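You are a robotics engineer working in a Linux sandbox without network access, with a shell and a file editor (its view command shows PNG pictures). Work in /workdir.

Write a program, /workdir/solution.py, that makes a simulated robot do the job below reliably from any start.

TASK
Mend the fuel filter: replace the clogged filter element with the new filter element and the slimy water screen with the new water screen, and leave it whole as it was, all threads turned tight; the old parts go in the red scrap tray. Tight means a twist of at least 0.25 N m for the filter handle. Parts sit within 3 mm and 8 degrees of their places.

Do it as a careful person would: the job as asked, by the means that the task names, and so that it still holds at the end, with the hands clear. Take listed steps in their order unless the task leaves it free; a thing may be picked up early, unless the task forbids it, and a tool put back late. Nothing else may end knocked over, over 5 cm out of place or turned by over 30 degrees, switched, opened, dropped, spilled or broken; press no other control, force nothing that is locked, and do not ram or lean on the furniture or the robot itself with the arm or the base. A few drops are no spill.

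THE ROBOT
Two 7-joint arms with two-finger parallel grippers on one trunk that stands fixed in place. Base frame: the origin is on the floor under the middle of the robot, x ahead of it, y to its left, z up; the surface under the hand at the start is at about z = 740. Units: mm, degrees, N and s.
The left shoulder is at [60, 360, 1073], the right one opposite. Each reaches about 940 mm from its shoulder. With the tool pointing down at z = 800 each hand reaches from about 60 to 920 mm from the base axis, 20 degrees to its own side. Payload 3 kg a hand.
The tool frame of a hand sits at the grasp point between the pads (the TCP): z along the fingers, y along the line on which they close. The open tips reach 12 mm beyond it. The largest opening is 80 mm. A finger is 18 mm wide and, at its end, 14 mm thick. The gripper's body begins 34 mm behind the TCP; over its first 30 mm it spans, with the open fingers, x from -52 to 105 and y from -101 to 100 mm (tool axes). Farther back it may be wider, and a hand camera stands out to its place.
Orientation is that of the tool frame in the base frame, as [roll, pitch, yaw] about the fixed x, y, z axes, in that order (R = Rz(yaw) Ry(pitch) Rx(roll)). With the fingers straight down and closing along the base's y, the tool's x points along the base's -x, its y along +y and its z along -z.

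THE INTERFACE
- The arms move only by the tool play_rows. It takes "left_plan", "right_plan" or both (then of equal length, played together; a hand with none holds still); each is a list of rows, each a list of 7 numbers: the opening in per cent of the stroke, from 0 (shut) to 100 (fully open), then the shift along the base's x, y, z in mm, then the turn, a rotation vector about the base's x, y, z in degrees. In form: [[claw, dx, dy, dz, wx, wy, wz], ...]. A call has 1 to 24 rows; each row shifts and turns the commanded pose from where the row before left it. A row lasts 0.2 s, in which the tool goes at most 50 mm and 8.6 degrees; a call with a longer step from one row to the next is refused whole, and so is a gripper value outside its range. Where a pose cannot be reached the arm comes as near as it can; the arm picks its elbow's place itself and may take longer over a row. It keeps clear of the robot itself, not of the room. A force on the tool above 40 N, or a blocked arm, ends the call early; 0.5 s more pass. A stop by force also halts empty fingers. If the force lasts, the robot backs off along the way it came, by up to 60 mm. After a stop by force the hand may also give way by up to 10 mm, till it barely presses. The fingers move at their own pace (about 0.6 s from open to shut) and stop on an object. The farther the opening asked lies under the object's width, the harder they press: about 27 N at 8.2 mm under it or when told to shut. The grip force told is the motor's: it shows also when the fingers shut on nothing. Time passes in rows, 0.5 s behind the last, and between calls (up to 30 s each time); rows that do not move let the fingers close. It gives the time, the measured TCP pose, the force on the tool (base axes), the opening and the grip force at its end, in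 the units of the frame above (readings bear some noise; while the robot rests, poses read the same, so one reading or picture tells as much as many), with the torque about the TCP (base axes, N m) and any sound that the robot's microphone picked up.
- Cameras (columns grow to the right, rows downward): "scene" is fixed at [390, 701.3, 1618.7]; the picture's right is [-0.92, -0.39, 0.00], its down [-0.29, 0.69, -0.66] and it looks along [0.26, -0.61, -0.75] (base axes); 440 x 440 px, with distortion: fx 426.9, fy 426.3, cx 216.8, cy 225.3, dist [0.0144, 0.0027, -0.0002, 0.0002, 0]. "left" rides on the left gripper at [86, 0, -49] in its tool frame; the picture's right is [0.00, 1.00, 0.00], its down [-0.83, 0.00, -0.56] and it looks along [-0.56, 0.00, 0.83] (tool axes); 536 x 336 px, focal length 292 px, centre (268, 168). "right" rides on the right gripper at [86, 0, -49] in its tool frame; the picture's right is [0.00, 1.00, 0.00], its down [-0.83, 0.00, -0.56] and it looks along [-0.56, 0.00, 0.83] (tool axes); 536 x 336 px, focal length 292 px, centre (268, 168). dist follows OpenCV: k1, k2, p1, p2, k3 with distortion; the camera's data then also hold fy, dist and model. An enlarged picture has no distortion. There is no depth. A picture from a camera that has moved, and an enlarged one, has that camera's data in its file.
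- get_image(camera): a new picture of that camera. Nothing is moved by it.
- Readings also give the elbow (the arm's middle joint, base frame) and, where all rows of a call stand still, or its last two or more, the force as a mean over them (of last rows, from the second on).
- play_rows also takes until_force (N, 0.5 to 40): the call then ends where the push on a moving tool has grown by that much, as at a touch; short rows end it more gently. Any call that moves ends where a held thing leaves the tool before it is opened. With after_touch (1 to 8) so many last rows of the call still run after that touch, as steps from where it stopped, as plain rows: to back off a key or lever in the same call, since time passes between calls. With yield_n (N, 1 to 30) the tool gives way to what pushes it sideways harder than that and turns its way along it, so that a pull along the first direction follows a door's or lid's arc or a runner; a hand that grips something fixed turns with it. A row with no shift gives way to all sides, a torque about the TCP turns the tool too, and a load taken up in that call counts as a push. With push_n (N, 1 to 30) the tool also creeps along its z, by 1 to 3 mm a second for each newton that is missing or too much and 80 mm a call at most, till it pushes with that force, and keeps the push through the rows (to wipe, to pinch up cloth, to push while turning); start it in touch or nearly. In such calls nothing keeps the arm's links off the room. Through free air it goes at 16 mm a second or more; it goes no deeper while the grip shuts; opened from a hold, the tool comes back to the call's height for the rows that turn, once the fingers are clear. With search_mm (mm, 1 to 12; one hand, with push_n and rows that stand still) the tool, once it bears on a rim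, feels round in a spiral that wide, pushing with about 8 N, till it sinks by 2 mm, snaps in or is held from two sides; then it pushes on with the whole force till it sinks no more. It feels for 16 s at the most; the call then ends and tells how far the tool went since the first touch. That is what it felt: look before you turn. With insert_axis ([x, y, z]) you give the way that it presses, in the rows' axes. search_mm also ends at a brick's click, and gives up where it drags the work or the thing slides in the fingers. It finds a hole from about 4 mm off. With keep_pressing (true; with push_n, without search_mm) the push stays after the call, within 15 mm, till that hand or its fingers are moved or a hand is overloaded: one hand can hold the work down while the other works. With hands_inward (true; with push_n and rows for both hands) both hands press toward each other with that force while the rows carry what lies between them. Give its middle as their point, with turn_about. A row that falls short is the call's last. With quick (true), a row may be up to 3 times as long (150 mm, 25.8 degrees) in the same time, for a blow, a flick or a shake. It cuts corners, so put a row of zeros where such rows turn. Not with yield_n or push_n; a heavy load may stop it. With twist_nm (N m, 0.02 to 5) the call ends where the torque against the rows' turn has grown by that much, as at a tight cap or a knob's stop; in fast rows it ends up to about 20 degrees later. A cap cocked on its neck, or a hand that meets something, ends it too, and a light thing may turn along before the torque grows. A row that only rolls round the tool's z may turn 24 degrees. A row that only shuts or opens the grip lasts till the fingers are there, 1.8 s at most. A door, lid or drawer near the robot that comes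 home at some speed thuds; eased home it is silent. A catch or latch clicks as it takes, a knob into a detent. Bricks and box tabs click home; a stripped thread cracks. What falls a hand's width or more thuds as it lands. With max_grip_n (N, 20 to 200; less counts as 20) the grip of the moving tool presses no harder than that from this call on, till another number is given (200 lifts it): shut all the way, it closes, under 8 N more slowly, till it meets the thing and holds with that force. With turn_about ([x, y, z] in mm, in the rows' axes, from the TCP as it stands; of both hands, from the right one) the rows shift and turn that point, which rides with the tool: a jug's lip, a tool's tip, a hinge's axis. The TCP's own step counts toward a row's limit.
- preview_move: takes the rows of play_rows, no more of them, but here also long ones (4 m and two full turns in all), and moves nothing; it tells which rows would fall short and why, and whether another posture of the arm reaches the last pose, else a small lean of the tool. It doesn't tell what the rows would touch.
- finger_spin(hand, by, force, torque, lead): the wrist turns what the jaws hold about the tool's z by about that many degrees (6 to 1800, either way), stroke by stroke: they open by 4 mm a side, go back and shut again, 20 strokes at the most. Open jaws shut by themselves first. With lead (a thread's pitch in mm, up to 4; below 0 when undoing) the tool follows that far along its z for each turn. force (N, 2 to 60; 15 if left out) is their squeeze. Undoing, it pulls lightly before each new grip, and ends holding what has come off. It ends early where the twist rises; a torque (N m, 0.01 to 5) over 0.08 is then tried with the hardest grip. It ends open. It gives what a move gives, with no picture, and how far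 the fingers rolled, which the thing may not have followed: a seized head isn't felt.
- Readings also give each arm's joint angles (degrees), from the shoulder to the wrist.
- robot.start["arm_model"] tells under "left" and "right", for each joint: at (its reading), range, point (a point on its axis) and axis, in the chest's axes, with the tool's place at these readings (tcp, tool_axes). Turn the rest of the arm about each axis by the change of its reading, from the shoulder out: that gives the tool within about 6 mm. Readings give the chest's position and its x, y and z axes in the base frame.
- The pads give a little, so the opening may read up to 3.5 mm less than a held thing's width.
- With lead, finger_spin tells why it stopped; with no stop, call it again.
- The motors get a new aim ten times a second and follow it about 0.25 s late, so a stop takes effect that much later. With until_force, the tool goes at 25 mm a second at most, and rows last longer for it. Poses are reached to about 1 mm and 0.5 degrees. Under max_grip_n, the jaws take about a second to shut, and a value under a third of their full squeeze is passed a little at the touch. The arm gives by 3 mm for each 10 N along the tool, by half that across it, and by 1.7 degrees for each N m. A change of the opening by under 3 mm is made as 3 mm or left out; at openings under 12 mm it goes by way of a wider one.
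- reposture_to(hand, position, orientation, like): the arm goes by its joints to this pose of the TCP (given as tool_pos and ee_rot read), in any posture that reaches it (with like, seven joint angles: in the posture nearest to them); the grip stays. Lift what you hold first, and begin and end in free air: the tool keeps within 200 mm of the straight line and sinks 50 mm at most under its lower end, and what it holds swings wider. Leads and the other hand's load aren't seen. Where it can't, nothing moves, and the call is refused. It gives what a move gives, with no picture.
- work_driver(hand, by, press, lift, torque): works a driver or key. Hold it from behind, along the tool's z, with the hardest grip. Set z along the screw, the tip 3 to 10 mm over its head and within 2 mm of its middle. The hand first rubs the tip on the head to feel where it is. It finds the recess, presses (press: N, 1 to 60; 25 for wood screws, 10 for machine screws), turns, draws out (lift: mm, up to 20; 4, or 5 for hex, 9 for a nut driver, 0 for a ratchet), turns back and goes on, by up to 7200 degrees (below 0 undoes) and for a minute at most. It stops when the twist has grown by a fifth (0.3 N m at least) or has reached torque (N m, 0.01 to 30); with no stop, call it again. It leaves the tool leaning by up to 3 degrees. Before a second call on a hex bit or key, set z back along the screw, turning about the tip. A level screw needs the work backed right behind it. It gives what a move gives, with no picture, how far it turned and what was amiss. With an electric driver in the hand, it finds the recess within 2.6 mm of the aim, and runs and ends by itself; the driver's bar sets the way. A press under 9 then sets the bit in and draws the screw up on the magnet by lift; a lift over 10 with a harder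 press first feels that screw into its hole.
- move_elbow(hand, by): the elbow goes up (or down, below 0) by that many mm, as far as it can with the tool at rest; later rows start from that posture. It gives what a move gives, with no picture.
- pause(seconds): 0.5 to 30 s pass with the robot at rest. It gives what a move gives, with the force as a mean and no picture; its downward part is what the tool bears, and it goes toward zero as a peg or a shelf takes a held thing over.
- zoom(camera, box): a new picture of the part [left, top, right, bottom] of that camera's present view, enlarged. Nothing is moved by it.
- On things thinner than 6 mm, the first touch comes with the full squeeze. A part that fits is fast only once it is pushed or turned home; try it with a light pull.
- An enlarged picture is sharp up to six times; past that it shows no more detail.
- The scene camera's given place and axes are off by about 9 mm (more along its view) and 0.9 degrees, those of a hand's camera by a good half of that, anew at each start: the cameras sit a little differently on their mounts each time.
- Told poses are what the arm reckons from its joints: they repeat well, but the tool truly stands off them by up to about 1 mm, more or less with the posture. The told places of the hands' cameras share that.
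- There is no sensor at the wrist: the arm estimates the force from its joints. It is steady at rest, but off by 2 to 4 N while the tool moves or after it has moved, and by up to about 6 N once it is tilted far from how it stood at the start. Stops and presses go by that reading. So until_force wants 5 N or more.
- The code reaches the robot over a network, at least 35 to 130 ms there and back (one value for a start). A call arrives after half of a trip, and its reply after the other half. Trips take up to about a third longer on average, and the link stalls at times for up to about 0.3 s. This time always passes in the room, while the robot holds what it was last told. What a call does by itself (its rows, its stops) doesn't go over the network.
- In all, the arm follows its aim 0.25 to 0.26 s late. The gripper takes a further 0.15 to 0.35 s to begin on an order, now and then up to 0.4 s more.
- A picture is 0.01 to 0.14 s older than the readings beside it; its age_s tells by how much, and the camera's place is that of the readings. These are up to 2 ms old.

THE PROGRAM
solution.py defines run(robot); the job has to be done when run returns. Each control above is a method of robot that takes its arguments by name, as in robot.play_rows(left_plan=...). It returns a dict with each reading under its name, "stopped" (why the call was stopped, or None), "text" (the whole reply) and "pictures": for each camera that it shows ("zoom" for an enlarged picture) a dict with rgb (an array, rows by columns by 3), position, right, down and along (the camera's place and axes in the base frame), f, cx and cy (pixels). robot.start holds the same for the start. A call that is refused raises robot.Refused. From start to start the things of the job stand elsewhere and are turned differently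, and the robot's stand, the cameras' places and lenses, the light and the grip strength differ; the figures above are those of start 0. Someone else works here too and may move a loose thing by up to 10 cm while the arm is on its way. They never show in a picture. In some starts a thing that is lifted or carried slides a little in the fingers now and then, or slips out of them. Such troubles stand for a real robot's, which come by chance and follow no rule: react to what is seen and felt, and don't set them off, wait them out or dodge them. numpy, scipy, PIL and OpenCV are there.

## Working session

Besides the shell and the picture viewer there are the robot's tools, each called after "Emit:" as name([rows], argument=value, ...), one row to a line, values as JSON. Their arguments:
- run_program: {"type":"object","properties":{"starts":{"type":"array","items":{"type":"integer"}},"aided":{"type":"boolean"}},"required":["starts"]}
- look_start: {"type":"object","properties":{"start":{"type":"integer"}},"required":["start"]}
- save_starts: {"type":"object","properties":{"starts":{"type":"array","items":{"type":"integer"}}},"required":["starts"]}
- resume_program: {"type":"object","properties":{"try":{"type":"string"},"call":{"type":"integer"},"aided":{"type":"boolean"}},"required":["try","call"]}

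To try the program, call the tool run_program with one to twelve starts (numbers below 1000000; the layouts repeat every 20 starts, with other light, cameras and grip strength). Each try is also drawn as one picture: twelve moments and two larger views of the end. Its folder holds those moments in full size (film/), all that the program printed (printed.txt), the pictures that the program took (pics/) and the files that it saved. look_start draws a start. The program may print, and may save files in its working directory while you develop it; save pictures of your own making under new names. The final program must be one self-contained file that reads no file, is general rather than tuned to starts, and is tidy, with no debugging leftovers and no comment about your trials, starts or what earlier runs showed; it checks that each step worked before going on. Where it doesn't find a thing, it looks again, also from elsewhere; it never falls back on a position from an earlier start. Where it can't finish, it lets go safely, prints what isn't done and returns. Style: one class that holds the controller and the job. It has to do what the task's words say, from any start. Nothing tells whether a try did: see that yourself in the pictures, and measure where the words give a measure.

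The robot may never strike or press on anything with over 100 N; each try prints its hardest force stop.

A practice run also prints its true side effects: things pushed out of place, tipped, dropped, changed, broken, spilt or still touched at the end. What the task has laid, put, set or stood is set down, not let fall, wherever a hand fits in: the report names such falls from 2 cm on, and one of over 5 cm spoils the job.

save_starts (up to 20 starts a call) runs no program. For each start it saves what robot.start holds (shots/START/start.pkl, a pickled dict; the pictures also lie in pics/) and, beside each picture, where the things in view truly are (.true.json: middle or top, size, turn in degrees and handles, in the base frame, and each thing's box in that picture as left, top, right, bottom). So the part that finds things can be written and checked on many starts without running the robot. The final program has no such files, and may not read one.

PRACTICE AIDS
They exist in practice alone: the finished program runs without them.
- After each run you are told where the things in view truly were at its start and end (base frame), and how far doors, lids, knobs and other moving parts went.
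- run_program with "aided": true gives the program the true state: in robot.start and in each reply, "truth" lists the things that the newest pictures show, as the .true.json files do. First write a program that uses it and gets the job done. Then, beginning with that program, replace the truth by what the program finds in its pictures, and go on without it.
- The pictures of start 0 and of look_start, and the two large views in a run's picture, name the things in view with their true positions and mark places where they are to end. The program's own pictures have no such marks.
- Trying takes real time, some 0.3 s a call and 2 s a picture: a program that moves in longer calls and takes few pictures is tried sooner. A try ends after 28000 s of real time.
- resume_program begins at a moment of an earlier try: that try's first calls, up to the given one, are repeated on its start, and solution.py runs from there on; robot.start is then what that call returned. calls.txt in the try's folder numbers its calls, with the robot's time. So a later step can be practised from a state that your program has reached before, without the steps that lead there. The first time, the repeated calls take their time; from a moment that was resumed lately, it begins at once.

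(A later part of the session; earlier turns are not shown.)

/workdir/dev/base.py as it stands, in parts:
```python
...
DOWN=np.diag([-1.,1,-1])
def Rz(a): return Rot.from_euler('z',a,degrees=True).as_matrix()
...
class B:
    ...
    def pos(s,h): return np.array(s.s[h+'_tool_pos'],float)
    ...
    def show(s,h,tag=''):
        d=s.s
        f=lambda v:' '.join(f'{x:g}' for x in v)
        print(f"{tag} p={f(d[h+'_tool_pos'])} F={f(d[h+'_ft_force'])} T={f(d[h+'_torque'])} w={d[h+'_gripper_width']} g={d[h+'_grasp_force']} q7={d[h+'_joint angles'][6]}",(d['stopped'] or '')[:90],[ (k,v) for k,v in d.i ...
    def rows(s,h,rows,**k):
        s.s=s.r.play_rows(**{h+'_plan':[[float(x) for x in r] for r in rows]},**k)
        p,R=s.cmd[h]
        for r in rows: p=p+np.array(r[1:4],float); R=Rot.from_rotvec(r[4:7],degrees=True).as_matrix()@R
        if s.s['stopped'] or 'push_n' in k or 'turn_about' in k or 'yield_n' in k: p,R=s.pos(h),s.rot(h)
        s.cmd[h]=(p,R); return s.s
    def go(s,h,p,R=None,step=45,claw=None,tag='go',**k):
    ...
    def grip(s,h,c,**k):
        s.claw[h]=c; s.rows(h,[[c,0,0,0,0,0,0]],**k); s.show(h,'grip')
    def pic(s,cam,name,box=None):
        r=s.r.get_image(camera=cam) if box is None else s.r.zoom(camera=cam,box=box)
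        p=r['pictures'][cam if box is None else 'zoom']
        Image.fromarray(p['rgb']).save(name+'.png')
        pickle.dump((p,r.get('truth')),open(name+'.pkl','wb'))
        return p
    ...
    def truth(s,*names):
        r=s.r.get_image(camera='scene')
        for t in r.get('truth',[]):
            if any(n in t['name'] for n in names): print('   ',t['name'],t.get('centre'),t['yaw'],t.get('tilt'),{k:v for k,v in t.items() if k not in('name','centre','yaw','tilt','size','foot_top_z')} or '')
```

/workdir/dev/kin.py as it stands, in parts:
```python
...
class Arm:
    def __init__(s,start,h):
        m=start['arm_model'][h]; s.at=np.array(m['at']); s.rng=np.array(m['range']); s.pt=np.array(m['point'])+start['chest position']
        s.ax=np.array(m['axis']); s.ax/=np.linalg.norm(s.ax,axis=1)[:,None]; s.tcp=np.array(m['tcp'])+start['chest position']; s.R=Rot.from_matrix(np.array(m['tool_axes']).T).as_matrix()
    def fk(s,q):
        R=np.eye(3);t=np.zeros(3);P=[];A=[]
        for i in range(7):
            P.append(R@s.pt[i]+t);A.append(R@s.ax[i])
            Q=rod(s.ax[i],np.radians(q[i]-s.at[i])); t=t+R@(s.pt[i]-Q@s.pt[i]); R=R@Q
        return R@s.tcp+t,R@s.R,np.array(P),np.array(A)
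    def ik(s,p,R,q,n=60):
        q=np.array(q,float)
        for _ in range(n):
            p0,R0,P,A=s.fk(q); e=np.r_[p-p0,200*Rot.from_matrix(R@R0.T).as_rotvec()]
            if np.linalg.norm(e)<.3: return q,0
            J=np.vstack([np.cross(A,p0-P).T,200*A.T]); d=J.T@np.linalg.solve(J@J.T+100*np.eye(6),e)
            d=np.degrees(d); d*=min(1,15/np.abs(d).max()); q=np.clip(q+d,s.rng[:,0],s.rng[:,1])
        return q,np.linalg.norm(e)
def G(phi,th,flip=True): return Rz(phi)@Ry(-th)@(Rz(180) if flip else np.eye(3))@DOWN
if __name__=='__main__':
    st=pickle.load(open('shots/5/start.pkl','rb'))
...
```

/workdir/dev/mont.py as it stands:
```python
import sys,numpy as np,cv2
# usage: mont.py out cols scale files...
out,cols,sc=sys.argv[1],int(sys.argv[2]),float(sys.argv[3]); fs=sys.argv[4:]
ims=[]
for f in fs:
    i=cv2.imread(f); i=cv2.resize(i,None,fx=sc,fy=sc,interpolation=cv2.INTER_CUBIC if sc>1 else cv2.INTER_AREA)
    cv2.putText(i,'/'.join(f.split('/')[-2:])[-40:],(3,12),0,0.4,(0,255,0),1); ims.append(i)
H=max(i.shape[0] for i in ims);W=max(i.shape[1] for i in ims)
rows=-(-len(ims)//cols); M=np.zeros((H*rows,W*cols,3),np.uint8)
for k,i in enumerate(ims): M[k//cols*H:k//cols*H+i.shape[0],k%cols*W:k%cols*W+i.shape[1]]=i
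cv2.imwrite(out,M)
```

View /workdir/dev/m.png

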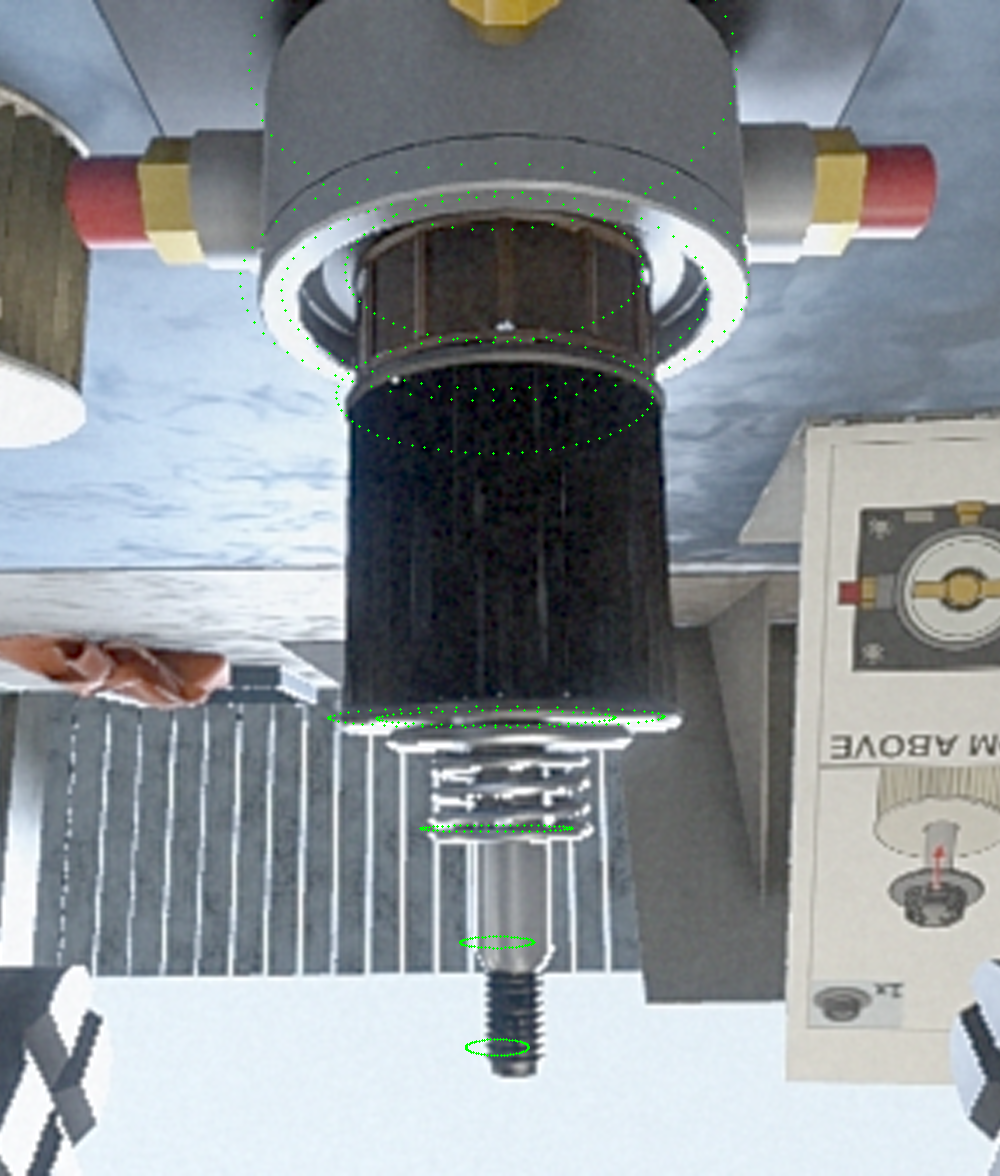

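```bash
cd /workdir; cat > dev/map.py <<'E'
from kin import *
st=pickle.load(open('/workdir/shots/5/start.pkl','rb'))
a=Arm(st,'right'); rng=np.random.default_rng(0)
np.set_printoptions(precision=0,suppress=True,linewidth=200)
for flip,th in ((True,70),(False,58)):
  for F in ([640,60],[640,-90],[790,60],[790,-40]):
    for phi in (-30,0,30,45,60,90,120,135):
        best=None
        for k in range(24):
            q=np.array([10,40,10,90,rng.uniform(-160,160),rng.uniform(0,120),rng.uniform(-200,110)])+np.r_[rng.normal(0,20,4),0,0,0]
            q,e=a.ik(np.array([*F,805.]),G(phi,th,flip),q,40)
            if e: continue
            P=a.fk(q)[2]; m=min(np.min(q-a.rng[:,0]),np.min(a.rng[:,1]-q),30)
            sc=m+min(P[4][2]-830,0)+min(P[3][2]-1100,0)/10
            if best is None or sc>best[0]: best=(sc,q,P[3],P[4])
        print(flip,F,phi,None if best is None else (round(best[0]),*best[1:]))
E
cd dev; time python3 map.py | sed 's/array//g; s/\.,//g; s/\.\]/]/g; s/  */ /g'
```

```text
True [640, 60] -30 (30, ([ 40 55 11 87 -93 73 -41]), ([ 283 -150 1186]), ([462 96 938]))
True [640, 60] 0 (30, ([ 27 48 18 103 -129 57 -34]), ([ 305 -208 1226]), ([470 11 944]))
True [640, 60] 30 None
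True [640, 60] 45 (0, ([ 22 46 13 103 164 37 -1]), ([ 315 -238 1237]), ([525 -57 958]))
True [640, 60] 60 (30, ([ -3 56 39 99 134 26 -2]), ([ 359 -322 1198]), ([560 -84 958]))
True [640, 60] 90 (30, ([ 28 51 -3 95 101 61 37]), ([ 325 -226 1210]), ([ 587 -110 942]))
True [640, 60] 120 (30, ([22 64 -0 69 70 83 46]), ([ 358 -243 1136]), ([ 672 -122 933]))
True [640, 60] 135 (14, ([18 80 6 41 54 98 54]), ([ 367 -250 1047]), ([ 714 -115 925]))
True [640, -90] -30 (30, ([ 25 43 14 111 -106 69 -30]), ([ 300 -227 1250]), ([472 -44 947]))
True [640, -90] 0 (27, ([ 70 48 -39 116 -137 34 6]), ([ 204 -118 1239]), ([475 -81 958]))
True [640, -90] 30 None
True [640, -90] 45 (17, ([ 1 39 19 119 147 44 3]), ([ 318 -329 1271]), ([ 521 -203 958]))
True [640, -90] 60 (30, ([ -3 41 20 116 122 45 14]), ([ 326 -345 1262]), ([ 539 -223 956]))
True [640, -90] 90 (30, ([-26 56 42 107 61 43 38]), ([ 350 -438 1200]), ([ 586 -261 941]))
True [640, -90] 120 (30, ([ 16 58 -11 81 69 93 36]), ([ 362 -287 1172]), ([ 680 -263 943]))
True [640, -90] 135 (30, ([ 2 67 13 64 41 97 43]), ([ 382 -333 1121]), ([ 719 -254 936]))
True [790, 60] -30 (15, ([ 41 79 -4 43 -79 61 -63]), ([ 309 -149 1051]), ([594 83 913]))
True [790, 60] 0 (30, ([ 17 68 24 69 -133 45 -52]), ([ 356 -232 1123]), ([614 -9 927]))
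True [790, 60] 30 None
True [790, 60] 45 (26, ([ 19 67 18 62 138 18 18]), ([ 357 -234 1122]), ([653 -38 954]))
True [790, 60] 60 (30, ([ 18 67 15 65 108 29 41]), ([ 360 -241 1125]), ([654 -60 939]))
True [790, 60] 90 (14, ([17 80 7 43 76 61 63]), ([ 368 -253 1050]), ([ 711 -121 913]))
True [790, 60] 120 None
True [790, 60] 135 None
True [790, -40] -30 (30, ([ 27 63 9 73 -101 61 -49]), ([ 339 -205 1143]), ([605 -10 930]))
True [790, -40] 0 (30, ([ 43 60 -22 79 -127 26 -20]), ([ 310 -172 1167]), ([624 -70 954]))
True [790, -40] 30 None
True [790, -40] 45 (30, ([ -7 67 40 76 128 16 4]), ([ 380 -346 1139]), ([ 670 -152 958]))
True [790, -40] 60 (30, ([ 9 59 13 80 109 37 37]), ([ 365 -291 1167]), ([ 659 -161 942]))
True [790, -40] 90 (29, ([11 70 3 60 79 67 54]), ([ 379 -295 1105]), ([ 718 -217 924]))
True [790, -40] 120 None
True [790, -40] 135 None
False [640, 60] -30 (12, ([ 96 84 -65 94 16 31 87]), ([ 100 -36 1070]), ([442 73 910]))
False [640, 60] 0 (20, ([ 92 78 -52 103 50 -8 32]), ([ 116 -38 1088]), ([425 13 852]))
False [640, 60] 30 (4, ([ 96 82 -63 99 158 26 -88]), ([ 99 -36 1083]), ([442 47 912]))
False [640, 60] 45 (9, ([ 51 46 -16 99 155 25 -150]), ([ 255 -154 1235]), ([513 -5 979]))
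False [640, 60] 60 (30, ([ 30 45 6 99 130 26 -151]), ([ 300 -213 1239]), ([535 -35 980]))
False [640, 60] 90 (30, ([ 22 48 7 95 86 45 -135]), ([ 324 -240 1223]), ([577 -83 967]))
False [640, 60] 120 (30, ([ 24 59 -1 74 63 73 -131]), ([ 346 -232 1166]), ([655 -99 963]))
False [640, 60] 135 (30, ([ 22 69 2 55 50 87 -129]), ([ 360 -237 1108]), ([695 -92 962]))
False [640, -90] -30 (23, ([ 93 73 -62 119 -3 8 96]), ([ 115 -42 1126]), ([448 -81 923]))
False [640, -90] 0 (13, ([ 42 37 -15 115 -136 29 -196]), ([ 263 -206 1278]), ([ 509 -114 987]))
False [640, -90] 30 (0, ([ 65 44 -38 117 164 34 -142]), ([ 220 -141 1255]), ([ 493 -113 974]))
False [640, -90] 45 (20, ([ 26 35 -3 116 144 34 -159]), ([ 287 -254 1283]), ([ 524 -161 984]))
False [640, -90] 60 (30, ([ -20 48 44 111 115 17 -169]), ([ 339 -399 1239]), ([ 560 -194 988]))
False [640, -90] 90 (30, ([ 12 41 3 107 82 55 -142]), ([ 324 -301 1257]), ([ 586 -229 973]))
False [640, -90] 120 (30, ([ -20 61 40 90 21 62 -124]), ([ 366 -416 1173]), ([ 652 -256 957]))
False [640, -90] 135 (30, ([ -8 63 29 75 22 81 -131]), ([ 376 -365 1155]), ([ 696 -239 964]))
False [790, 60] -30 (12, ([ 51 78 -29 48 -39 47 103]), ([ 295 -134 1066]), ([605 68 932]))
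False [790, 60] 0 (19, ([ 61 78 -50 72 -26 1 90]), ([ 270 -110 1086]), ([614 -28 914]))
False [790, 60] 30 (24, ([ 49 74 -25 54 134 4 -108]), ([ 299 -137 1087]), ([608 52 937]))
False [790, 60] 45 (30, ([ 40 67 -12 63 120 17 -117]), ([ 318 -166 1123]), ([625 6 948]))
False [790, 60] 60 (30, ([ 24 65 8 65 92 22 -117]), ([ 348 -217 1130]), ([645 -35 948]))
False [790, 60] 90 (20, ([ 21 76 1 46 69 56 -109]), ([ 364 -240 1070]), ([ 707 -100 939]))
False [790, 60] 120 None
False [790, 60] 135 None
False [790, -40] -30 (15, ([ 61 72 -47 77 -29 26 104]), ([ 266 -110 1115]), ([605 -32 933]))
False [790, -40] 0 (18, ([ 62 76 -47 88 16 -14 46]), ([ 265 -106 1094]), ([ 582 -103 863]))
False [790, -40] 30 (18, ([ 49 63 -30 77 146 19 -122]), ([ 297 -150 1152]), ([622 -51 954]))
False [790, -40] 45 (30, ([ 14 58 15 76 117 14 -141]), ([ 356 -265 1172]), ([652 -99 972]))
False [790, -40] 60 (30, ([ 30 58 -12 80 108 39 -124]), ([ 338 -222 1175]), ([ 652 -133 957]))
False [790, -40] 90 (30, ([ 17 66 -5 62 75 63 -120]), ([ 370 -271 1125]), ([ 713 -193 952]))
False [790, -40] 120 None
False [790, -40] 135 None
real	0m14.982s
user	0m15.127s
sys	0m0.047s
```

```bash
cd /workdir; python3 - <<'E'
s=open('dev/kin.py').read()
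s=s[s.index('def rod'):s.index("if __name__")]
s+='''
def best_q(a,p,R):
    rng=np.random.default_rng(0);best=None
    for k in range(24):
        q=np.array([10,40,10,90,rng.uniform(-160,160),rng.uniform(0,120),rng.uniform(-200,110)])+np.r_[rng.normal(0,20,4),0,0,0]
        q,e=a.ik(np.array(p,float),R,q,40)
        if e: continue
        P=a.fk(q)[2]; m=min(np.min(q-a.rng[:,0]),np.min(a.rng[:,1]-q),30)
        sc=m+min(P[4][2]-830,0)+(P[3][2]-1100)/20
        if best is None or sc>best[0]: best=(sc,q)
    return best[1]
def repost(b,h,p,R):
    q=best_q(Arm(ST,h),p,R)
    b.s=b.r.reposture_to(hand=h,position=[float(x) for x in p],orientation=Rot.from_matrix(R).as_euler('xyz',degrees=True).tolist(),like=q.tolist())
    b.cmd[h]=(np.array(p,float),R); b.show(h,'repost'); print(q.round(),b.s[h+'_joint angles'])
'''
import pickle
st=pickle.load(open('shots/5/start.pkl','rb'))
s+='ST='+repr({k:st[k] for k in ('arm_model','chest position')})+'\n'
open('dev/base2.py','w').write(s)
E
cat dev/base.py dev/base2.py > solution.py; cat >> solution.py <<'E'
def run(robot):
    b=B(robot); h='left'
    b.go('right',[450,-400,1050])
    R=G(-60,50); z=R[:,2]; F=np.array([640,10,0.]); up=np.array([0,0,1.]); back=np.array([-.5,.866,0])
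    repost(b,h,F+up*1000+back*100,R)
    b.go(h,F+up*852+back*70)
    b.pic(h,'a')
    b.go(h,F+up*852,step=8,until_force=8)
    b.grip(h,0); b.pic(h,'b'); b.pic('right','b2')
    b.truth('clogged','slimy')
    b.go(h,F+up*880,step=5)
    b.go(h,F+up*975,step=15); b.pic(h,'c')
    b.truth('clogged','slimy')
    T=np.array([592,292,0.])+45*np.array([.225,-.974,0])
    b.go(h,T+up*975); print(b.s[h+'_joint angles'])
    b.go(h,T+up*805)
    b.go(h,T+up*780,step=2,until_force=6)
    b.grip(h,100); b.truth('clogged'); b.pic(h,'d')
    b.go(h,T+up*900)
    R=G(-60,70)
    b.go(h,F+up*900+back*100,R)
    b.go(h,F+up*806+back*60); print(b.s[h+'_joint angles'])
    b.pic(h,'e')
    b.go(h,F+up*806,step=8,until_force=8)
    b.pic('scene','f2',[255,165,335,245])
    b.go(h,F+up*790,step=1,until_force=6)
    b.go(h,b.pos(h)+up*2)
    b.grip(h,0); b.pic(h,'f')
    b.go(h,F+up*830,step=5)
    b.go(h,F+up*950,step=15); b.pic(h,'g')
    b.truth('slimy')
E
```

```text
(no output)
```

Emit:
resume_program(try="runs/007_start5", call=122, aided=true)

```text
start 5: the program ran to its end; ended at 235 s after 33 calls; force stops 0; side effects: fs screen old is still touched; picture: runs/008_start5/film.png
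truly, at the start (base frame, mm): new water screen middle [702.0, -311.0, 752.0], turned -159.0 degrees; new filter element middle [659.0, -102.0, 768.0], turned 130.0 degrees; spring plate middle [640.0, 10.0, 871.0], turned -90.0 degrees; filter cover middle [640.0, 10.0, 841.0], turned -90.0 degrees; filter handle middle [640.0, 10.0, 915.0], turned -90.0 degrees; clogged filter element middle [640.0, 10.0, 834.0], turned -90.0 degrees; slimy water screen middle [640.0, 10.0, 794.0], turned -90.0 degrees; red scrap tray top [592.0, 292.0, 744.0], turned -77.0 degrees; scrap tray middle [592.0, 292.0, 757.0], turned -77.0 degrees
truly, at the end (base frame, mm): new water screen middle [702.0, -311.0, 752.0], turned -159.0 degrees; new filter element middle [659.0, -102.0, 768.0], turned 130.0 degrees; spring plate middle [450.0, -149.0, 749.0], turned -96.0 degrees; filter cover middle [517.0, -220.0, 799.0], turned -100.0 degrees; filter handle middle [520.0, -99.0, 754.0], turned -88.0 degrees; clogged filter element middle [603.0, 249.0, 772.0], turned -90.0 degrees; slimy water screen middle [640.0, 12.0, 941.0], turned -89.0 degrees; red scrap tray top [592.0, 292.0, 744.0], turned -77.0 degrees; scrap tray middle [592.0, 292.0, 757.0], turned -77.0 degrees; leaflet middle [895.0, 342.0, 873.0], turned -84.0 degrees
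go p=450.7 -398.9 1049.8 F=-1.7 0.7 -0.1 T=-0.41 -0.2 0.21 w=79.6 g=0.2 q7=14.8  
repost p=590.2 96.6 1000.1 F=0.2 3.9 -0.2 T=-0.17 -0.06 -0.2 w=80.0 g=0.1 q7=64.2  
[ 27.   5.  -2. 131.  91.  26.  65.] [18.0, 5.0, 7.6, 131.1, 91.4, 24.9, 64.2]
go p=605.1 70.4 852.2 F=-1.3 3.6 -0.3 T=-0.2 -0.28 -0.3 w=80.0 g=0.0 q7=37.7  
go p=640.4 10.4 851.4 F=-0.2 4.2 -2.3 T=-0.52 -0.22 -0.23 w=80.0 g=0.1 q7=44.7  
grip p=640.1 9.9 852.1 F=0 3.3 -2.5 T=-0.51 -0.2 -0.26 w=55.2 g=30.3 q7=44.7  
    clogged filter element [641.0, 11.0, 834.0] -90.0 0 
    slimy water screen [640.0, 10.0, 794.0] -90.0 0 
go p=640.1 9.9 880.7 F=0.5 2.7 -3.9 T=-0.38 -0.21 -0.35 w=55.2 g=30.5 q7=49.7  
go p=639.9 10.4 974.8 F=-0.3 3 -3.1 T=-0.37 -0.3 -0.32 w=55.2 g=29.9 q7=69.4  
    clogged filter element [641.0, 11.0, 957.0] -90.0 0 
    slimy water screen [640.0, 10.0, 794.0] -90.0 0 
go p=602.3 249.3 975.4 F=1.1 3.8 -2.6 T=-0.32 -0.15 -0.3 w=55.2 g=30.3 q7=57.3  
[6.0, 3.8, -0.9, 135.6, 82.5, 39.3, 57.3]
go p=602.9 248.5 805.1 F=0.2 3.1 -2.1 T=-0.23 -0.2 -0.3 w=55.2 g=30.2 q7=31.0  
go p=602.1 248.5 790.4 F=-0.5 3.2 -1.2 T=-0.24 -0.17 -0.15 w=55.2 g=29.4 q7=29.3 stopped in row 10 (left hand): the force on the tool changed by as much as was asked; the  
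grip p=602.1 248.5 790.3 F=-0.5 3.3 -0.9 T=-0.25 -0.21 -0.15 w=80.0 g=0.2 q7=29.2  
    clogged filter element [603.0, 249.0, 772.0] -90.0 0 
go p=602.4 248.6 899.6 F=-0.4 4.8 -3.2 T=-0.44 -0.25 -0.21 w=80.0 g=0.0 q7=44.8  
go p=590.5 96.6 899.7 F=-0.2 4.7 -0.8 T=-0.07 -0.25 -0.46 w=80.0 g=0.1 q7=22.6  
go p=610.1 62.4 805.9 F=-1 5.1 -0.6 T=-0.18 -0.29 -0.45 w=80.0 g=0.1 q7=14.4  
[13.2, 36.6, 7.4, 121.1, 131.0, 51.0, 14.4]
go p=641.2 10.3 806.2 F=-1 5.8 -0.2 T=-0.24 -0.28 -0.36 w=80.0 g=0.0 q7=16.6  
go p=641.2 10 801.9 F=0.1 4 1.8 T=-0.1 -0.11 -0.23 w=80.0 g=0.0 q7=16.4 stopped in row 9 (left hand): the force on the tool changed by as much as was asked; the c 
go p=641.1 10.2 803.7 F=0.2 3.6 0 T=-0.14 -0.28 -0.37 w=80.0 g=0.0 q7=16.5  
grip p=640.1 9.5 803.6 F=-1.9 1.8 -0.1 T=-0.03 -0.25 -0.45 w=52.6 g=29.6 q7=17.0  
go p=639.6 9.6 830.2 F=0.7 2.2 -4.7 T=-0.44 -0.49 -0.51 w=52.6 g=29.8 q7=18.8  
go p=639.1 10.5 950.4 F=-0.8 4.4 -2.9 T=-0.36 -0.49 -0.36 w=52.6 g=30.2 q7=30.7  
    slimy water screen [640.0, 12.0, 941.0] -89.0 0
```

```bash
cd /workdir; R=runs/008_start5; python3 dev/mont.py dev/m.png 3 1.1 $R/a.png $R/b.png $R/c.png $R/d.png $R/e.png $R/f.png $R/g.png $R/f2.png $R/b2.png; tail -12 $R/calls.txt | tr '\n' ';'
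```

```text
144 221.7 s play_rows;145 221.8 s get_image;146 225.0 s play_rows;147 225.1 s zoom;148 227.7 s play_rows;149 228.5 s play_rows;150 230.3 s play_rows;151 230.4 s get_image;152 232.4 s play_rows;153 234.8 s play_rows;154 234.9 s get_image;155 235.2 s get_image;
```

View /workdir/dev/m.png

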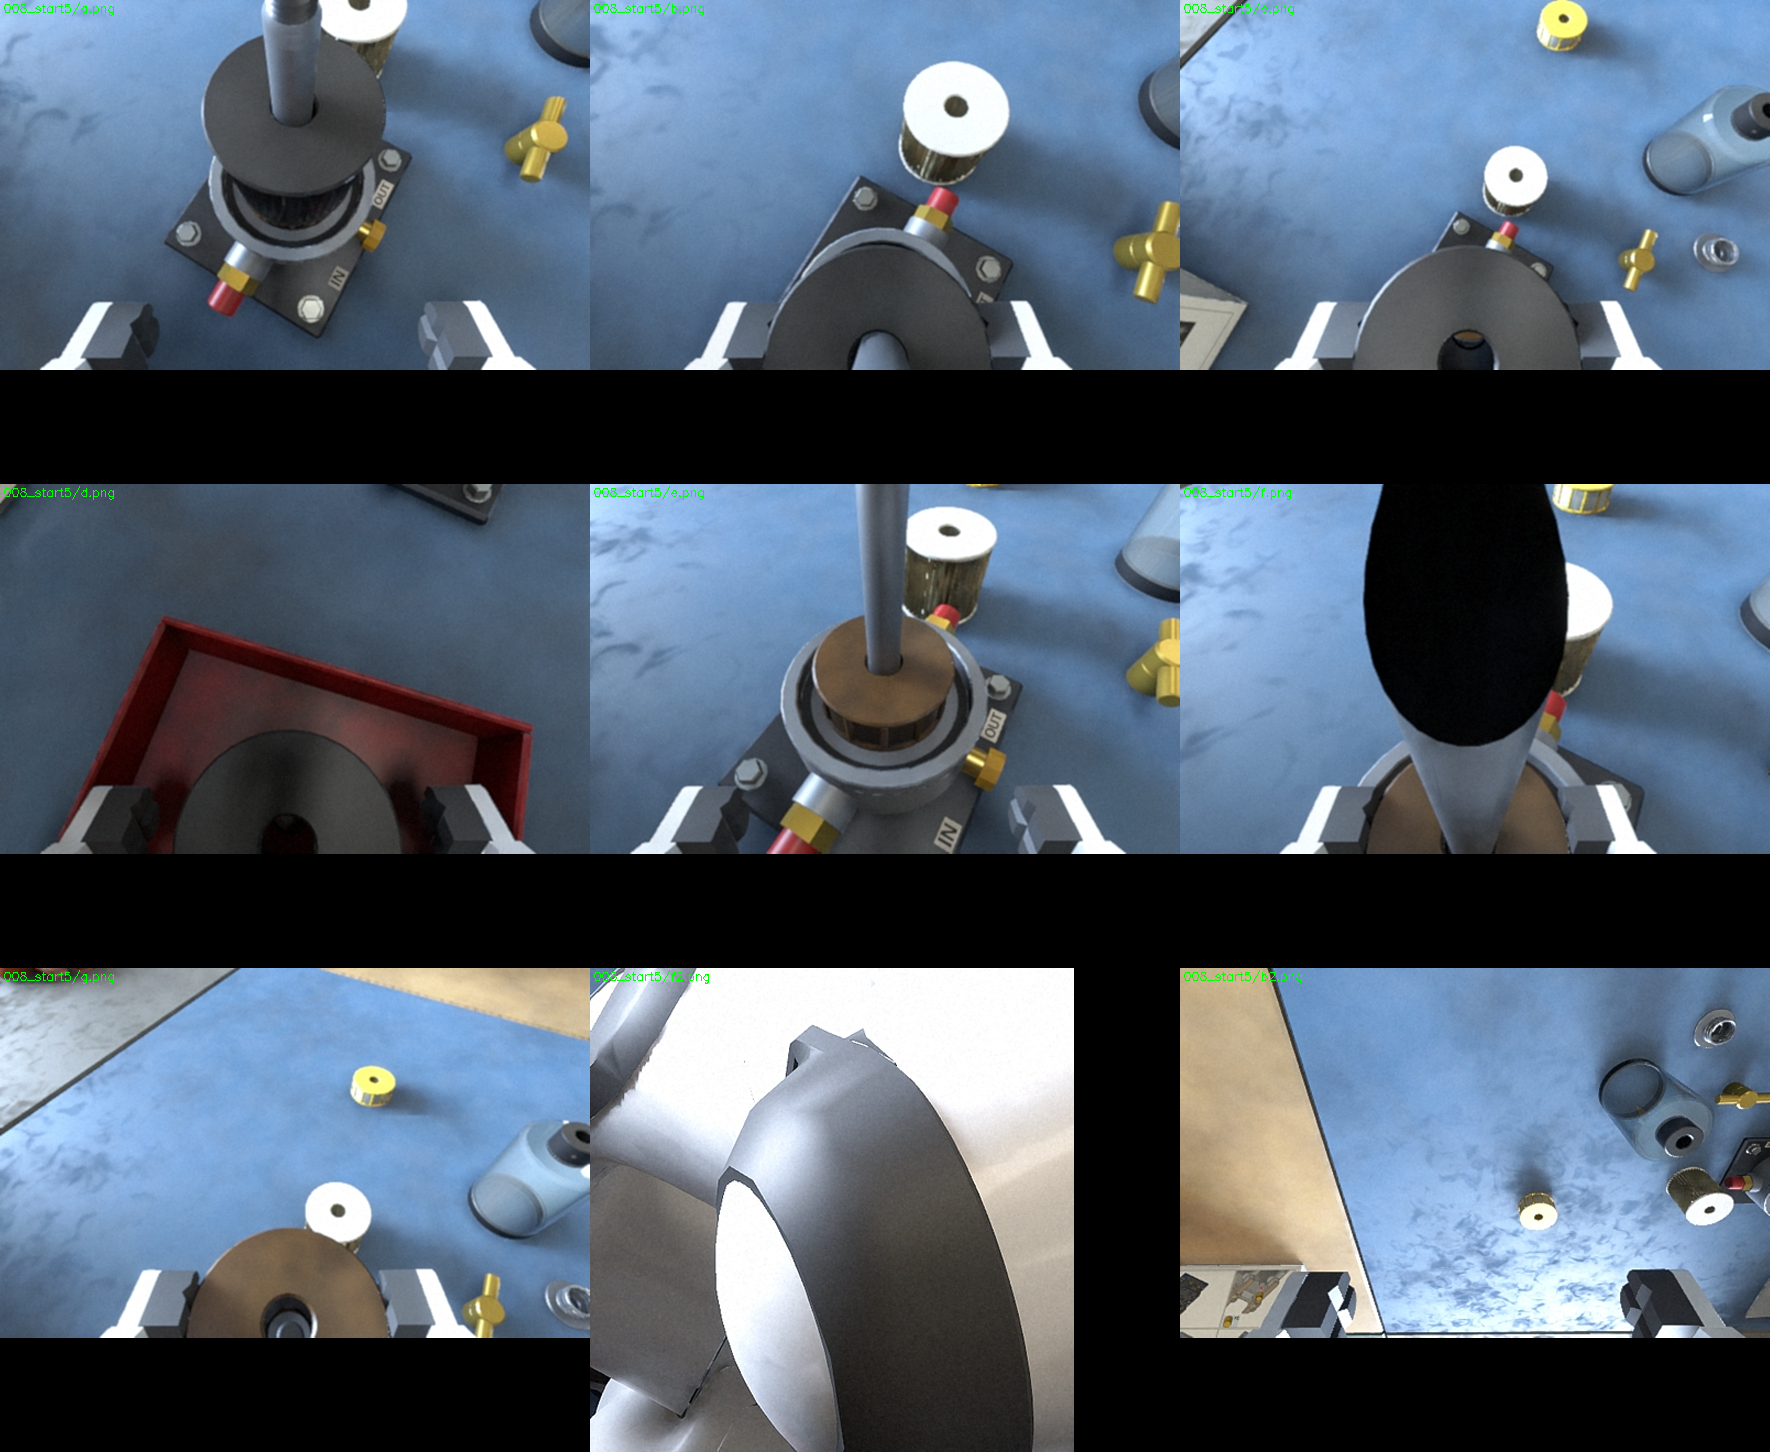

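```bash
cd /workdir; cat dev/base.py dev/base2.py > solution.py; cat >> solution.py <<'E'
def run(robot):
    b=B(robot); h='left'; b.claw[h]=0
    R=G(-60,70); F=np.array([640,8.5,0.]); up=np.array([0,0,1.]); back=np.array([-.5,.866,0]); side=np.array([.866,.5,0])
    for off in (0*back,2*back,-2*back,2*side,-2*side,3.5*side,3.5*back,-3.5*back):
        print('off',off)
        b.go(h,F+up*943+off,R); b.truth('slimy')
        b.go(h,F+up*895+off,step=3,until_force=10)
        b.go(h,np.r_[b.cmd[h][0][:2],943],step=10)
    b.go(h,F+up*943+4*side,R)
    b.go(h,F+up*925+4*side,step=3,until_force=6)
    b.rows(h,[[0]*7]*3,push_n=8,search_mm=7,insert_axis=[0,0,-1]); b.show(h,'search'); print(b.s['text'][:400])
    b.go(h,np.r_[b.cmd[h][0][:2],860],step=5,until_force=10); b.truth('slimy')
    p=b.cmd[h][0]
    for th in (65,60,55,50,45):
        b.go(h,p,G(-60,th)); b.truth('slimy')
E
```

```text
(no output)
```

Emit:
resume_program(try="runs/008_start5", call=154, aided=true)

```text
start 5: the program ran to its end; ended at 284 s after 47 calls; force stops 18, the hardest at 55 N; side effects: none; picture: runs/009_start5/film.png
truly, at the start (base frame, mm): new water screen middle [702.0, -311.0, 752.0], turned -159.0 degrees; new filter element middle [659.0, -102.0, 768.0], turned 130.0 degrees; spring plate middle [640.0, 10.0, 871.0], turned -90.0 degrees; filter cover middle [640.0, 10.0, 841.0], turned -90.0 degrees; filter handle middle [640.0, 10.0, 915.0], turned -90.0 degrees; clogged filter element middle [640.0, 10.0, 834.0], turned -90.0 degrees; slimy water screen middle [640.0, 10.0, 794.0], turned -90.0 degrees; red scrap tray top [592.0, 292.0, 744.0], turned -77.0 degrees; scrap tray middle [592.0, 292.0, 757.0], turned -77.0 degrees
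truly, at the end (base frame, mm): new water screen middle [702.0, -311.0, 752.0], turned -159.0 degrees; new filter element middle [659.0, -102.0, 768.0], turned 130.0 degrees; spring plate middle [450.0, -149.0, 749.0], turned -96.0 degrees; filter cover middle [517.0, -220.0, 799.0], turned -100.0 degrees; filter handle middle [520.0, -99.0, 754.0], turned -88.0 degrees; clogged filter element middle [603.0, 249.0, 772.0], turned -93.0 degrees; slimy water screen middle [639.0, 9.0, 794.0], turned -88.0 degrees; red scrap tray top [592.0, 292.0, 744.0], turned -77.0 degrees; scrap tray middle [592.0, 292.0, 757.0], turned -77.0 degrees; leaflet middle [895.0, 342.0, 873.0], turned -84.0 degrees
d; the c 
go p=638.3 10.9 887.3 F=3.8 4.3 -4.1 T=-0.55 -0.5 -0.49 w=12.0 g=30.4 q7=28.4 stopped in row 4 (left hand): the force on the tool passed its limit at 54 N (the readings 
off [ 1.75  -3.031 -0.   ]
go p=638.2 10.9 887.4 F=4.8 3.3 -7.4 T=-0.34 -0.57 -0.42 w=12.0 g=30.5 q7=27.7 stopped in row 2 (left hand): the force on the tool passed its limit at 40 N (the readings 
go p=638.2 10.9 887.4 F=-0.7 5 -3.6 T=-0.14 -0.25 -0.43 w=12.0 g=29.7 q7=28.0 stopped in row 4 (left hand): the force on the tool changed by as much as was asked; the c 
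go p=638.2 10.9 887.8 F=3.4 4.6 -4.8 T=-0.19 -0.48 -0.27 w=12.0 g=30.5 q7=28.5 stopped in row 4 (left hand): the force on the tool passed its limit at 52 N (the readings 
go p=638.3 10.9 888.4 F=3.2 4.2 -7.2 T=-0.34 -0.48 -0.31 w=12.0 g=29.4 q7=27.7 stopped in row 2 (left hand): the force on the tool passed its limit at 50 N (the readings 
go p=638.3 10.9 888.4 F=-2.3 6 -4.5 T=-0.34 -0.45 -0.34 w=12.0 g=29.8 q7=28.0 stopped in row 3 (left hand): the force on the tool changed by as much as was asked; the c 
search p=638.4 10.9 888.2 F=-1.1 5.6 -1.7 T=-0.18 -0.28 -0.55 w=12.0 g=29.8 q7=27.4 stopped in row 3 (left hand): it sank and bears again, or is held from two sides; the comm 
t: 277.4
left_tool_pos: [638.4, 10.9, 888.2]
left_ee_rot: [180.0, -64.3, -59.6]
left_ft_force: [-1.1, 5.6, -1.7]
left_mean force: [-0.04, 3.43, 6.49]
left_torque: [-0.18, -0.28, -0.55]
left_gripper_width: 12.0
left_grasp_force: 29.8
left_joint angles: [15.7, 30.2, 12.8, 113.7, 126.0, 32.6, 27.4]
left_elbow: [275.0, 280.8, 1306.1]
right_tool_pos: [450.8, -398.3, 1049.7]
right_ee_rot: [179.9, 0.0, -
go p=638.4 10.8 888.2 F=0.1 4.4 -1.2 T=0.09 -0.35 -0.28 w=12.0 g=30.1 q7=27.4 stopped in row 3 (left hand): the force on the tool changed by as much as was asked; the c 
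go p=638.4 10.8 888.2 F=1.1 5.1 -0.9 T=0.05 0.1 -0.58 w=12.0 g=30.0 q7=27.3  
go p=638.6 10.7 888.4 F=-1.2 4.4 0.3 T=-0.36 -0.46 -0.5 w=12.0 g=30.3 q7=31.9  
    slimy water screen [639.0, 9.0, 794.0] -88.0 0 
go p=638.8 10.5 888.5 F=1.3 2.2 -1.2 T=0.06 -0.34 -0.19 w=12.0 g=30.1 q7=38.8 stopped in row 1 (left hand): the force on the tool passed its limit at 40 N (the readings 
    slimy water screen [639.0, 9.0, 794.0] -88.0 0 
go p=639 10.2 888.8 F=2.5 3.6 -1.6 T=-0.5 -0.44 -0.59 w=12.0 g=30.0 q7=48.3  
    slimy water screen [639.0, 9.0, 794.0] -88.0 0 
go p=639.2 10 888.9 F=4.8 1.6 -0.9 T=-0.48 -0.41 -0.52 w=12.0 g=30.0 q7=59.8  
    slimy water screen [639.0, 9.0, 794.0] -88.0 0
```

```bash
cd /workdir; head -22 runs/009_start5/printed.txt | cut -c1-190
```

```text
off [-0.  0.  0.]
go p=638.8 10.2 882.1 F=3.5 4.3 -1.4 T=-0.31 -0.3 -0.47 w=12.0 g=30.0 q7=23.2 stopped in row 2 (left hand): the force on the tool passed its limit at 41 N (the readings 
go p=638.8 10.2 882.1 F=-1 4.8 -1.5 T=-0.33 -0.22 -0.49 w=12.0 g=29.9 q7=23.2 stopped in row 4 (left hand): the force on the tool changed by as much as was asked; the c 
go p=638.5 10.3 883.5 F=4.1 4.8 -2.4 T=-0.08 -0.5 -0.35 w=11.8 g=29.8 q7=24.0 stopped in row 4 (left hand): the force on the tool passed its limit at 50 N (the readings 
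off [-1.     1.732  0.   ]
go p=638.5 10.3 883.6 F=5.6 3.4 -6 T=-0.37 -0.48 -0.58 w=11.8 g=30.2 q7=24.2 stopped in row 2 (left hand): the force on the tool passed its limit at 44 N (the readings 
go p=638.5 10.3 883.6 F=5 2.1 -4.3 T=-0.14 -0.46 -0.45 w=11.8 g=30.1 q7=24.3 stopped in row 3 (left hand): the force on the tool changed by as much as was asked; the c 
go p=638.5 10.4 883.9 F=5.5 4.6 -4.9 T=-0.27 0.04 -0.89 w=11.8 g=29.6 q7=24.8 stopped in row 3 (left hand): the force on the tool passed its limit at 47 N (the readings 
off [ 1.    -1.732 -0.   ]
go p=638.7 10.4 884.1 F=3.4 4.2 -6 T=-0.33 -0.62 -0.52 w=11.8 g=30.2 q7=25.2 stopped in row 2 (left hand): the force on the tool passed its limit at 55 N (the readings 
go p=638.7 10.4 884.1 F=2.9 2.7 -3.2 T=-0.24 -0.05 -0.8 w=11.8 g=30.5 q7=25.5 stopped in row 3 (left hand): the force on the tool changed by as much as was asked; the c 
go p=638.7 10.4 884.4 F=4.9 4.5 -7.1 T=-0.25 0.03 -0.7 w=11.8 g=30.3 q7=26.1 stopped in row 3 (left hand): the force on the tool passed its limit at 47 N (the readings 
off [1.732 1.    0.   ]
go p=638.7 10.4 884.4 F=4.3 4.4 -8.2 T=-0.28 0.03 -0.74 w=11.8 g=30.0 q7=26.1 stopped in row 2 (left hand): the force on the tool passed its limit at 44 N (the readings 
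go p=638.7 10.4 884.5 F=2.8 3.8 -7.3 T=-0.22 -0.02 -0.69 w=11.8 g=29.8 q7=26.3 stopped in row 3 (left hand): the force on the tool changed by as much as was asked; the c 
go p=638.6 10.6 885 F=1.3 4 -6.8 T=-0.04 -0.46 -0.16 w=12.0 g=30.1 q7=26.9 stopped in row 3 (left hand): the force on the tool passed its limit at 49 N (the readings 
off [-1.732 -1.    -0.   ]
go p=638.6 10.6 885.1 F=3.8 4.5 -7.2 T=-0.47 -0.05 -0.58 w=11.8 g=29.9 q7=26.6 stopped in row 2 (left hand): the force on the tool passed its limit at 45 N (the readings 
go p=638.6 10.6 885.1 F=2 2.8 -4.5 T=0.08 -0.33 -0.19 w=11.8 g=30.0 q7=26.8 stopped in row 3 (left hand): the force on the tool changed by as much as was asked; the c 
go p=638.5 10.7 885.5 F=4.2 3.7 -5.2 T=-0.31 -0.34 -0.51 w=12.0 g=29.9 q7=27.4 stopped in row 3 (left hand): the force on the tool passed its limit at 53 N (the readings 
off [3.031 1.75  0.   ]
go p=638.6 10.8 886.1 F=1.5 2.3 -5.3 T=-0.2 -0.45 -0.27 w=11.8 g=29.9 q7=27.1 stopped in row 2 (left hand): the force on the tool passed its limit at 53 N (the readings 
```

```bash
cd /workdir; cat dev/base.py > solution.py; cat >> solution.py <<'E'
def run(robot):
    b=B(robot); h='right'; b.show=lambda *a:None
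    b.go('left',[450,450,1120])
    def T(name):
        for cam in ('right','scene'):
            for t in robot.get_image(camera=cam).get('truth',[]):
                if t['name']==name: return t
    up=np.array([0,0,1.]); out=[]
    for k in range(8):
        name,hh,w=(('new filter element',28,56),('new water screen',12,54))[k%2]
        t=T(name)
        if t is None: out.append('unseen'); continue
        c=np.array(t['centre'])
        if t['tilt']>5 or np.hypot(c[0]-60,c[1]+360)>770: continue
        F=np.array([x['centre'] for x in robot.start['truth'] if x['name']=='filter cover'][0])
        d=c-F; a=np.degrees(np.arctan2(d[1],d[0])); a=(a+90)%180-90
        R=Rz(a)@DOWN
        g=c+up*(hh-10)
        b.go(h,np.r_[g[:2],1000],R,claw=100); b.go(h,g)
        b.grip(h,(w-10)/.8,**({'max_grip_n':60} if k==6 else {})); g0=b.s[h+'_grasp_force']
        msg='ok'
        u=d*[1,1,0]/np.linalg.norm(d[:2]); u=np.array([-.6,-.8,0]) if u[1]<0 and u[0]<.5 else np.array([0,-1.,0])
        for nm,p in (('lift',g+up*220),('carry',g+up*220+u*150),('back',g+up*220),('down',g+up*10)):
            b.go(h,p,step=20)
            if b.s['stopped'] or b.s[h+'_gripper_width']<w-5:
                tt=T(name); msg=f"LOST {nm} at {(b.pos(h)-g).round()} {str(b.s['stopped'])[:50]} -> {None if tt is None else ((np.array(tt['centre'])-c).tolist(),tt['tilt'])}"; break
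        else:
            tt=T(name)
            if tt: 
                e=np.array(tt['centre'])-c-up*10
                if np.linalg.norm(e)>2.5 or tt['tilt']>2: msg=f"slid {e.tolist()} tilt {tt['tilt']}"
            b.go(h,g-up*10,step=3,until_force=6)
        b.grip(h,100); b.go(h,np.r_[b.pos(h)[:2],1000])
        out.append(f"{k}:{msg}"+(f' g={g0}' if k in(5,6) else ''))
    print(' | '.join(out))
E
```

```text
(no output)
```

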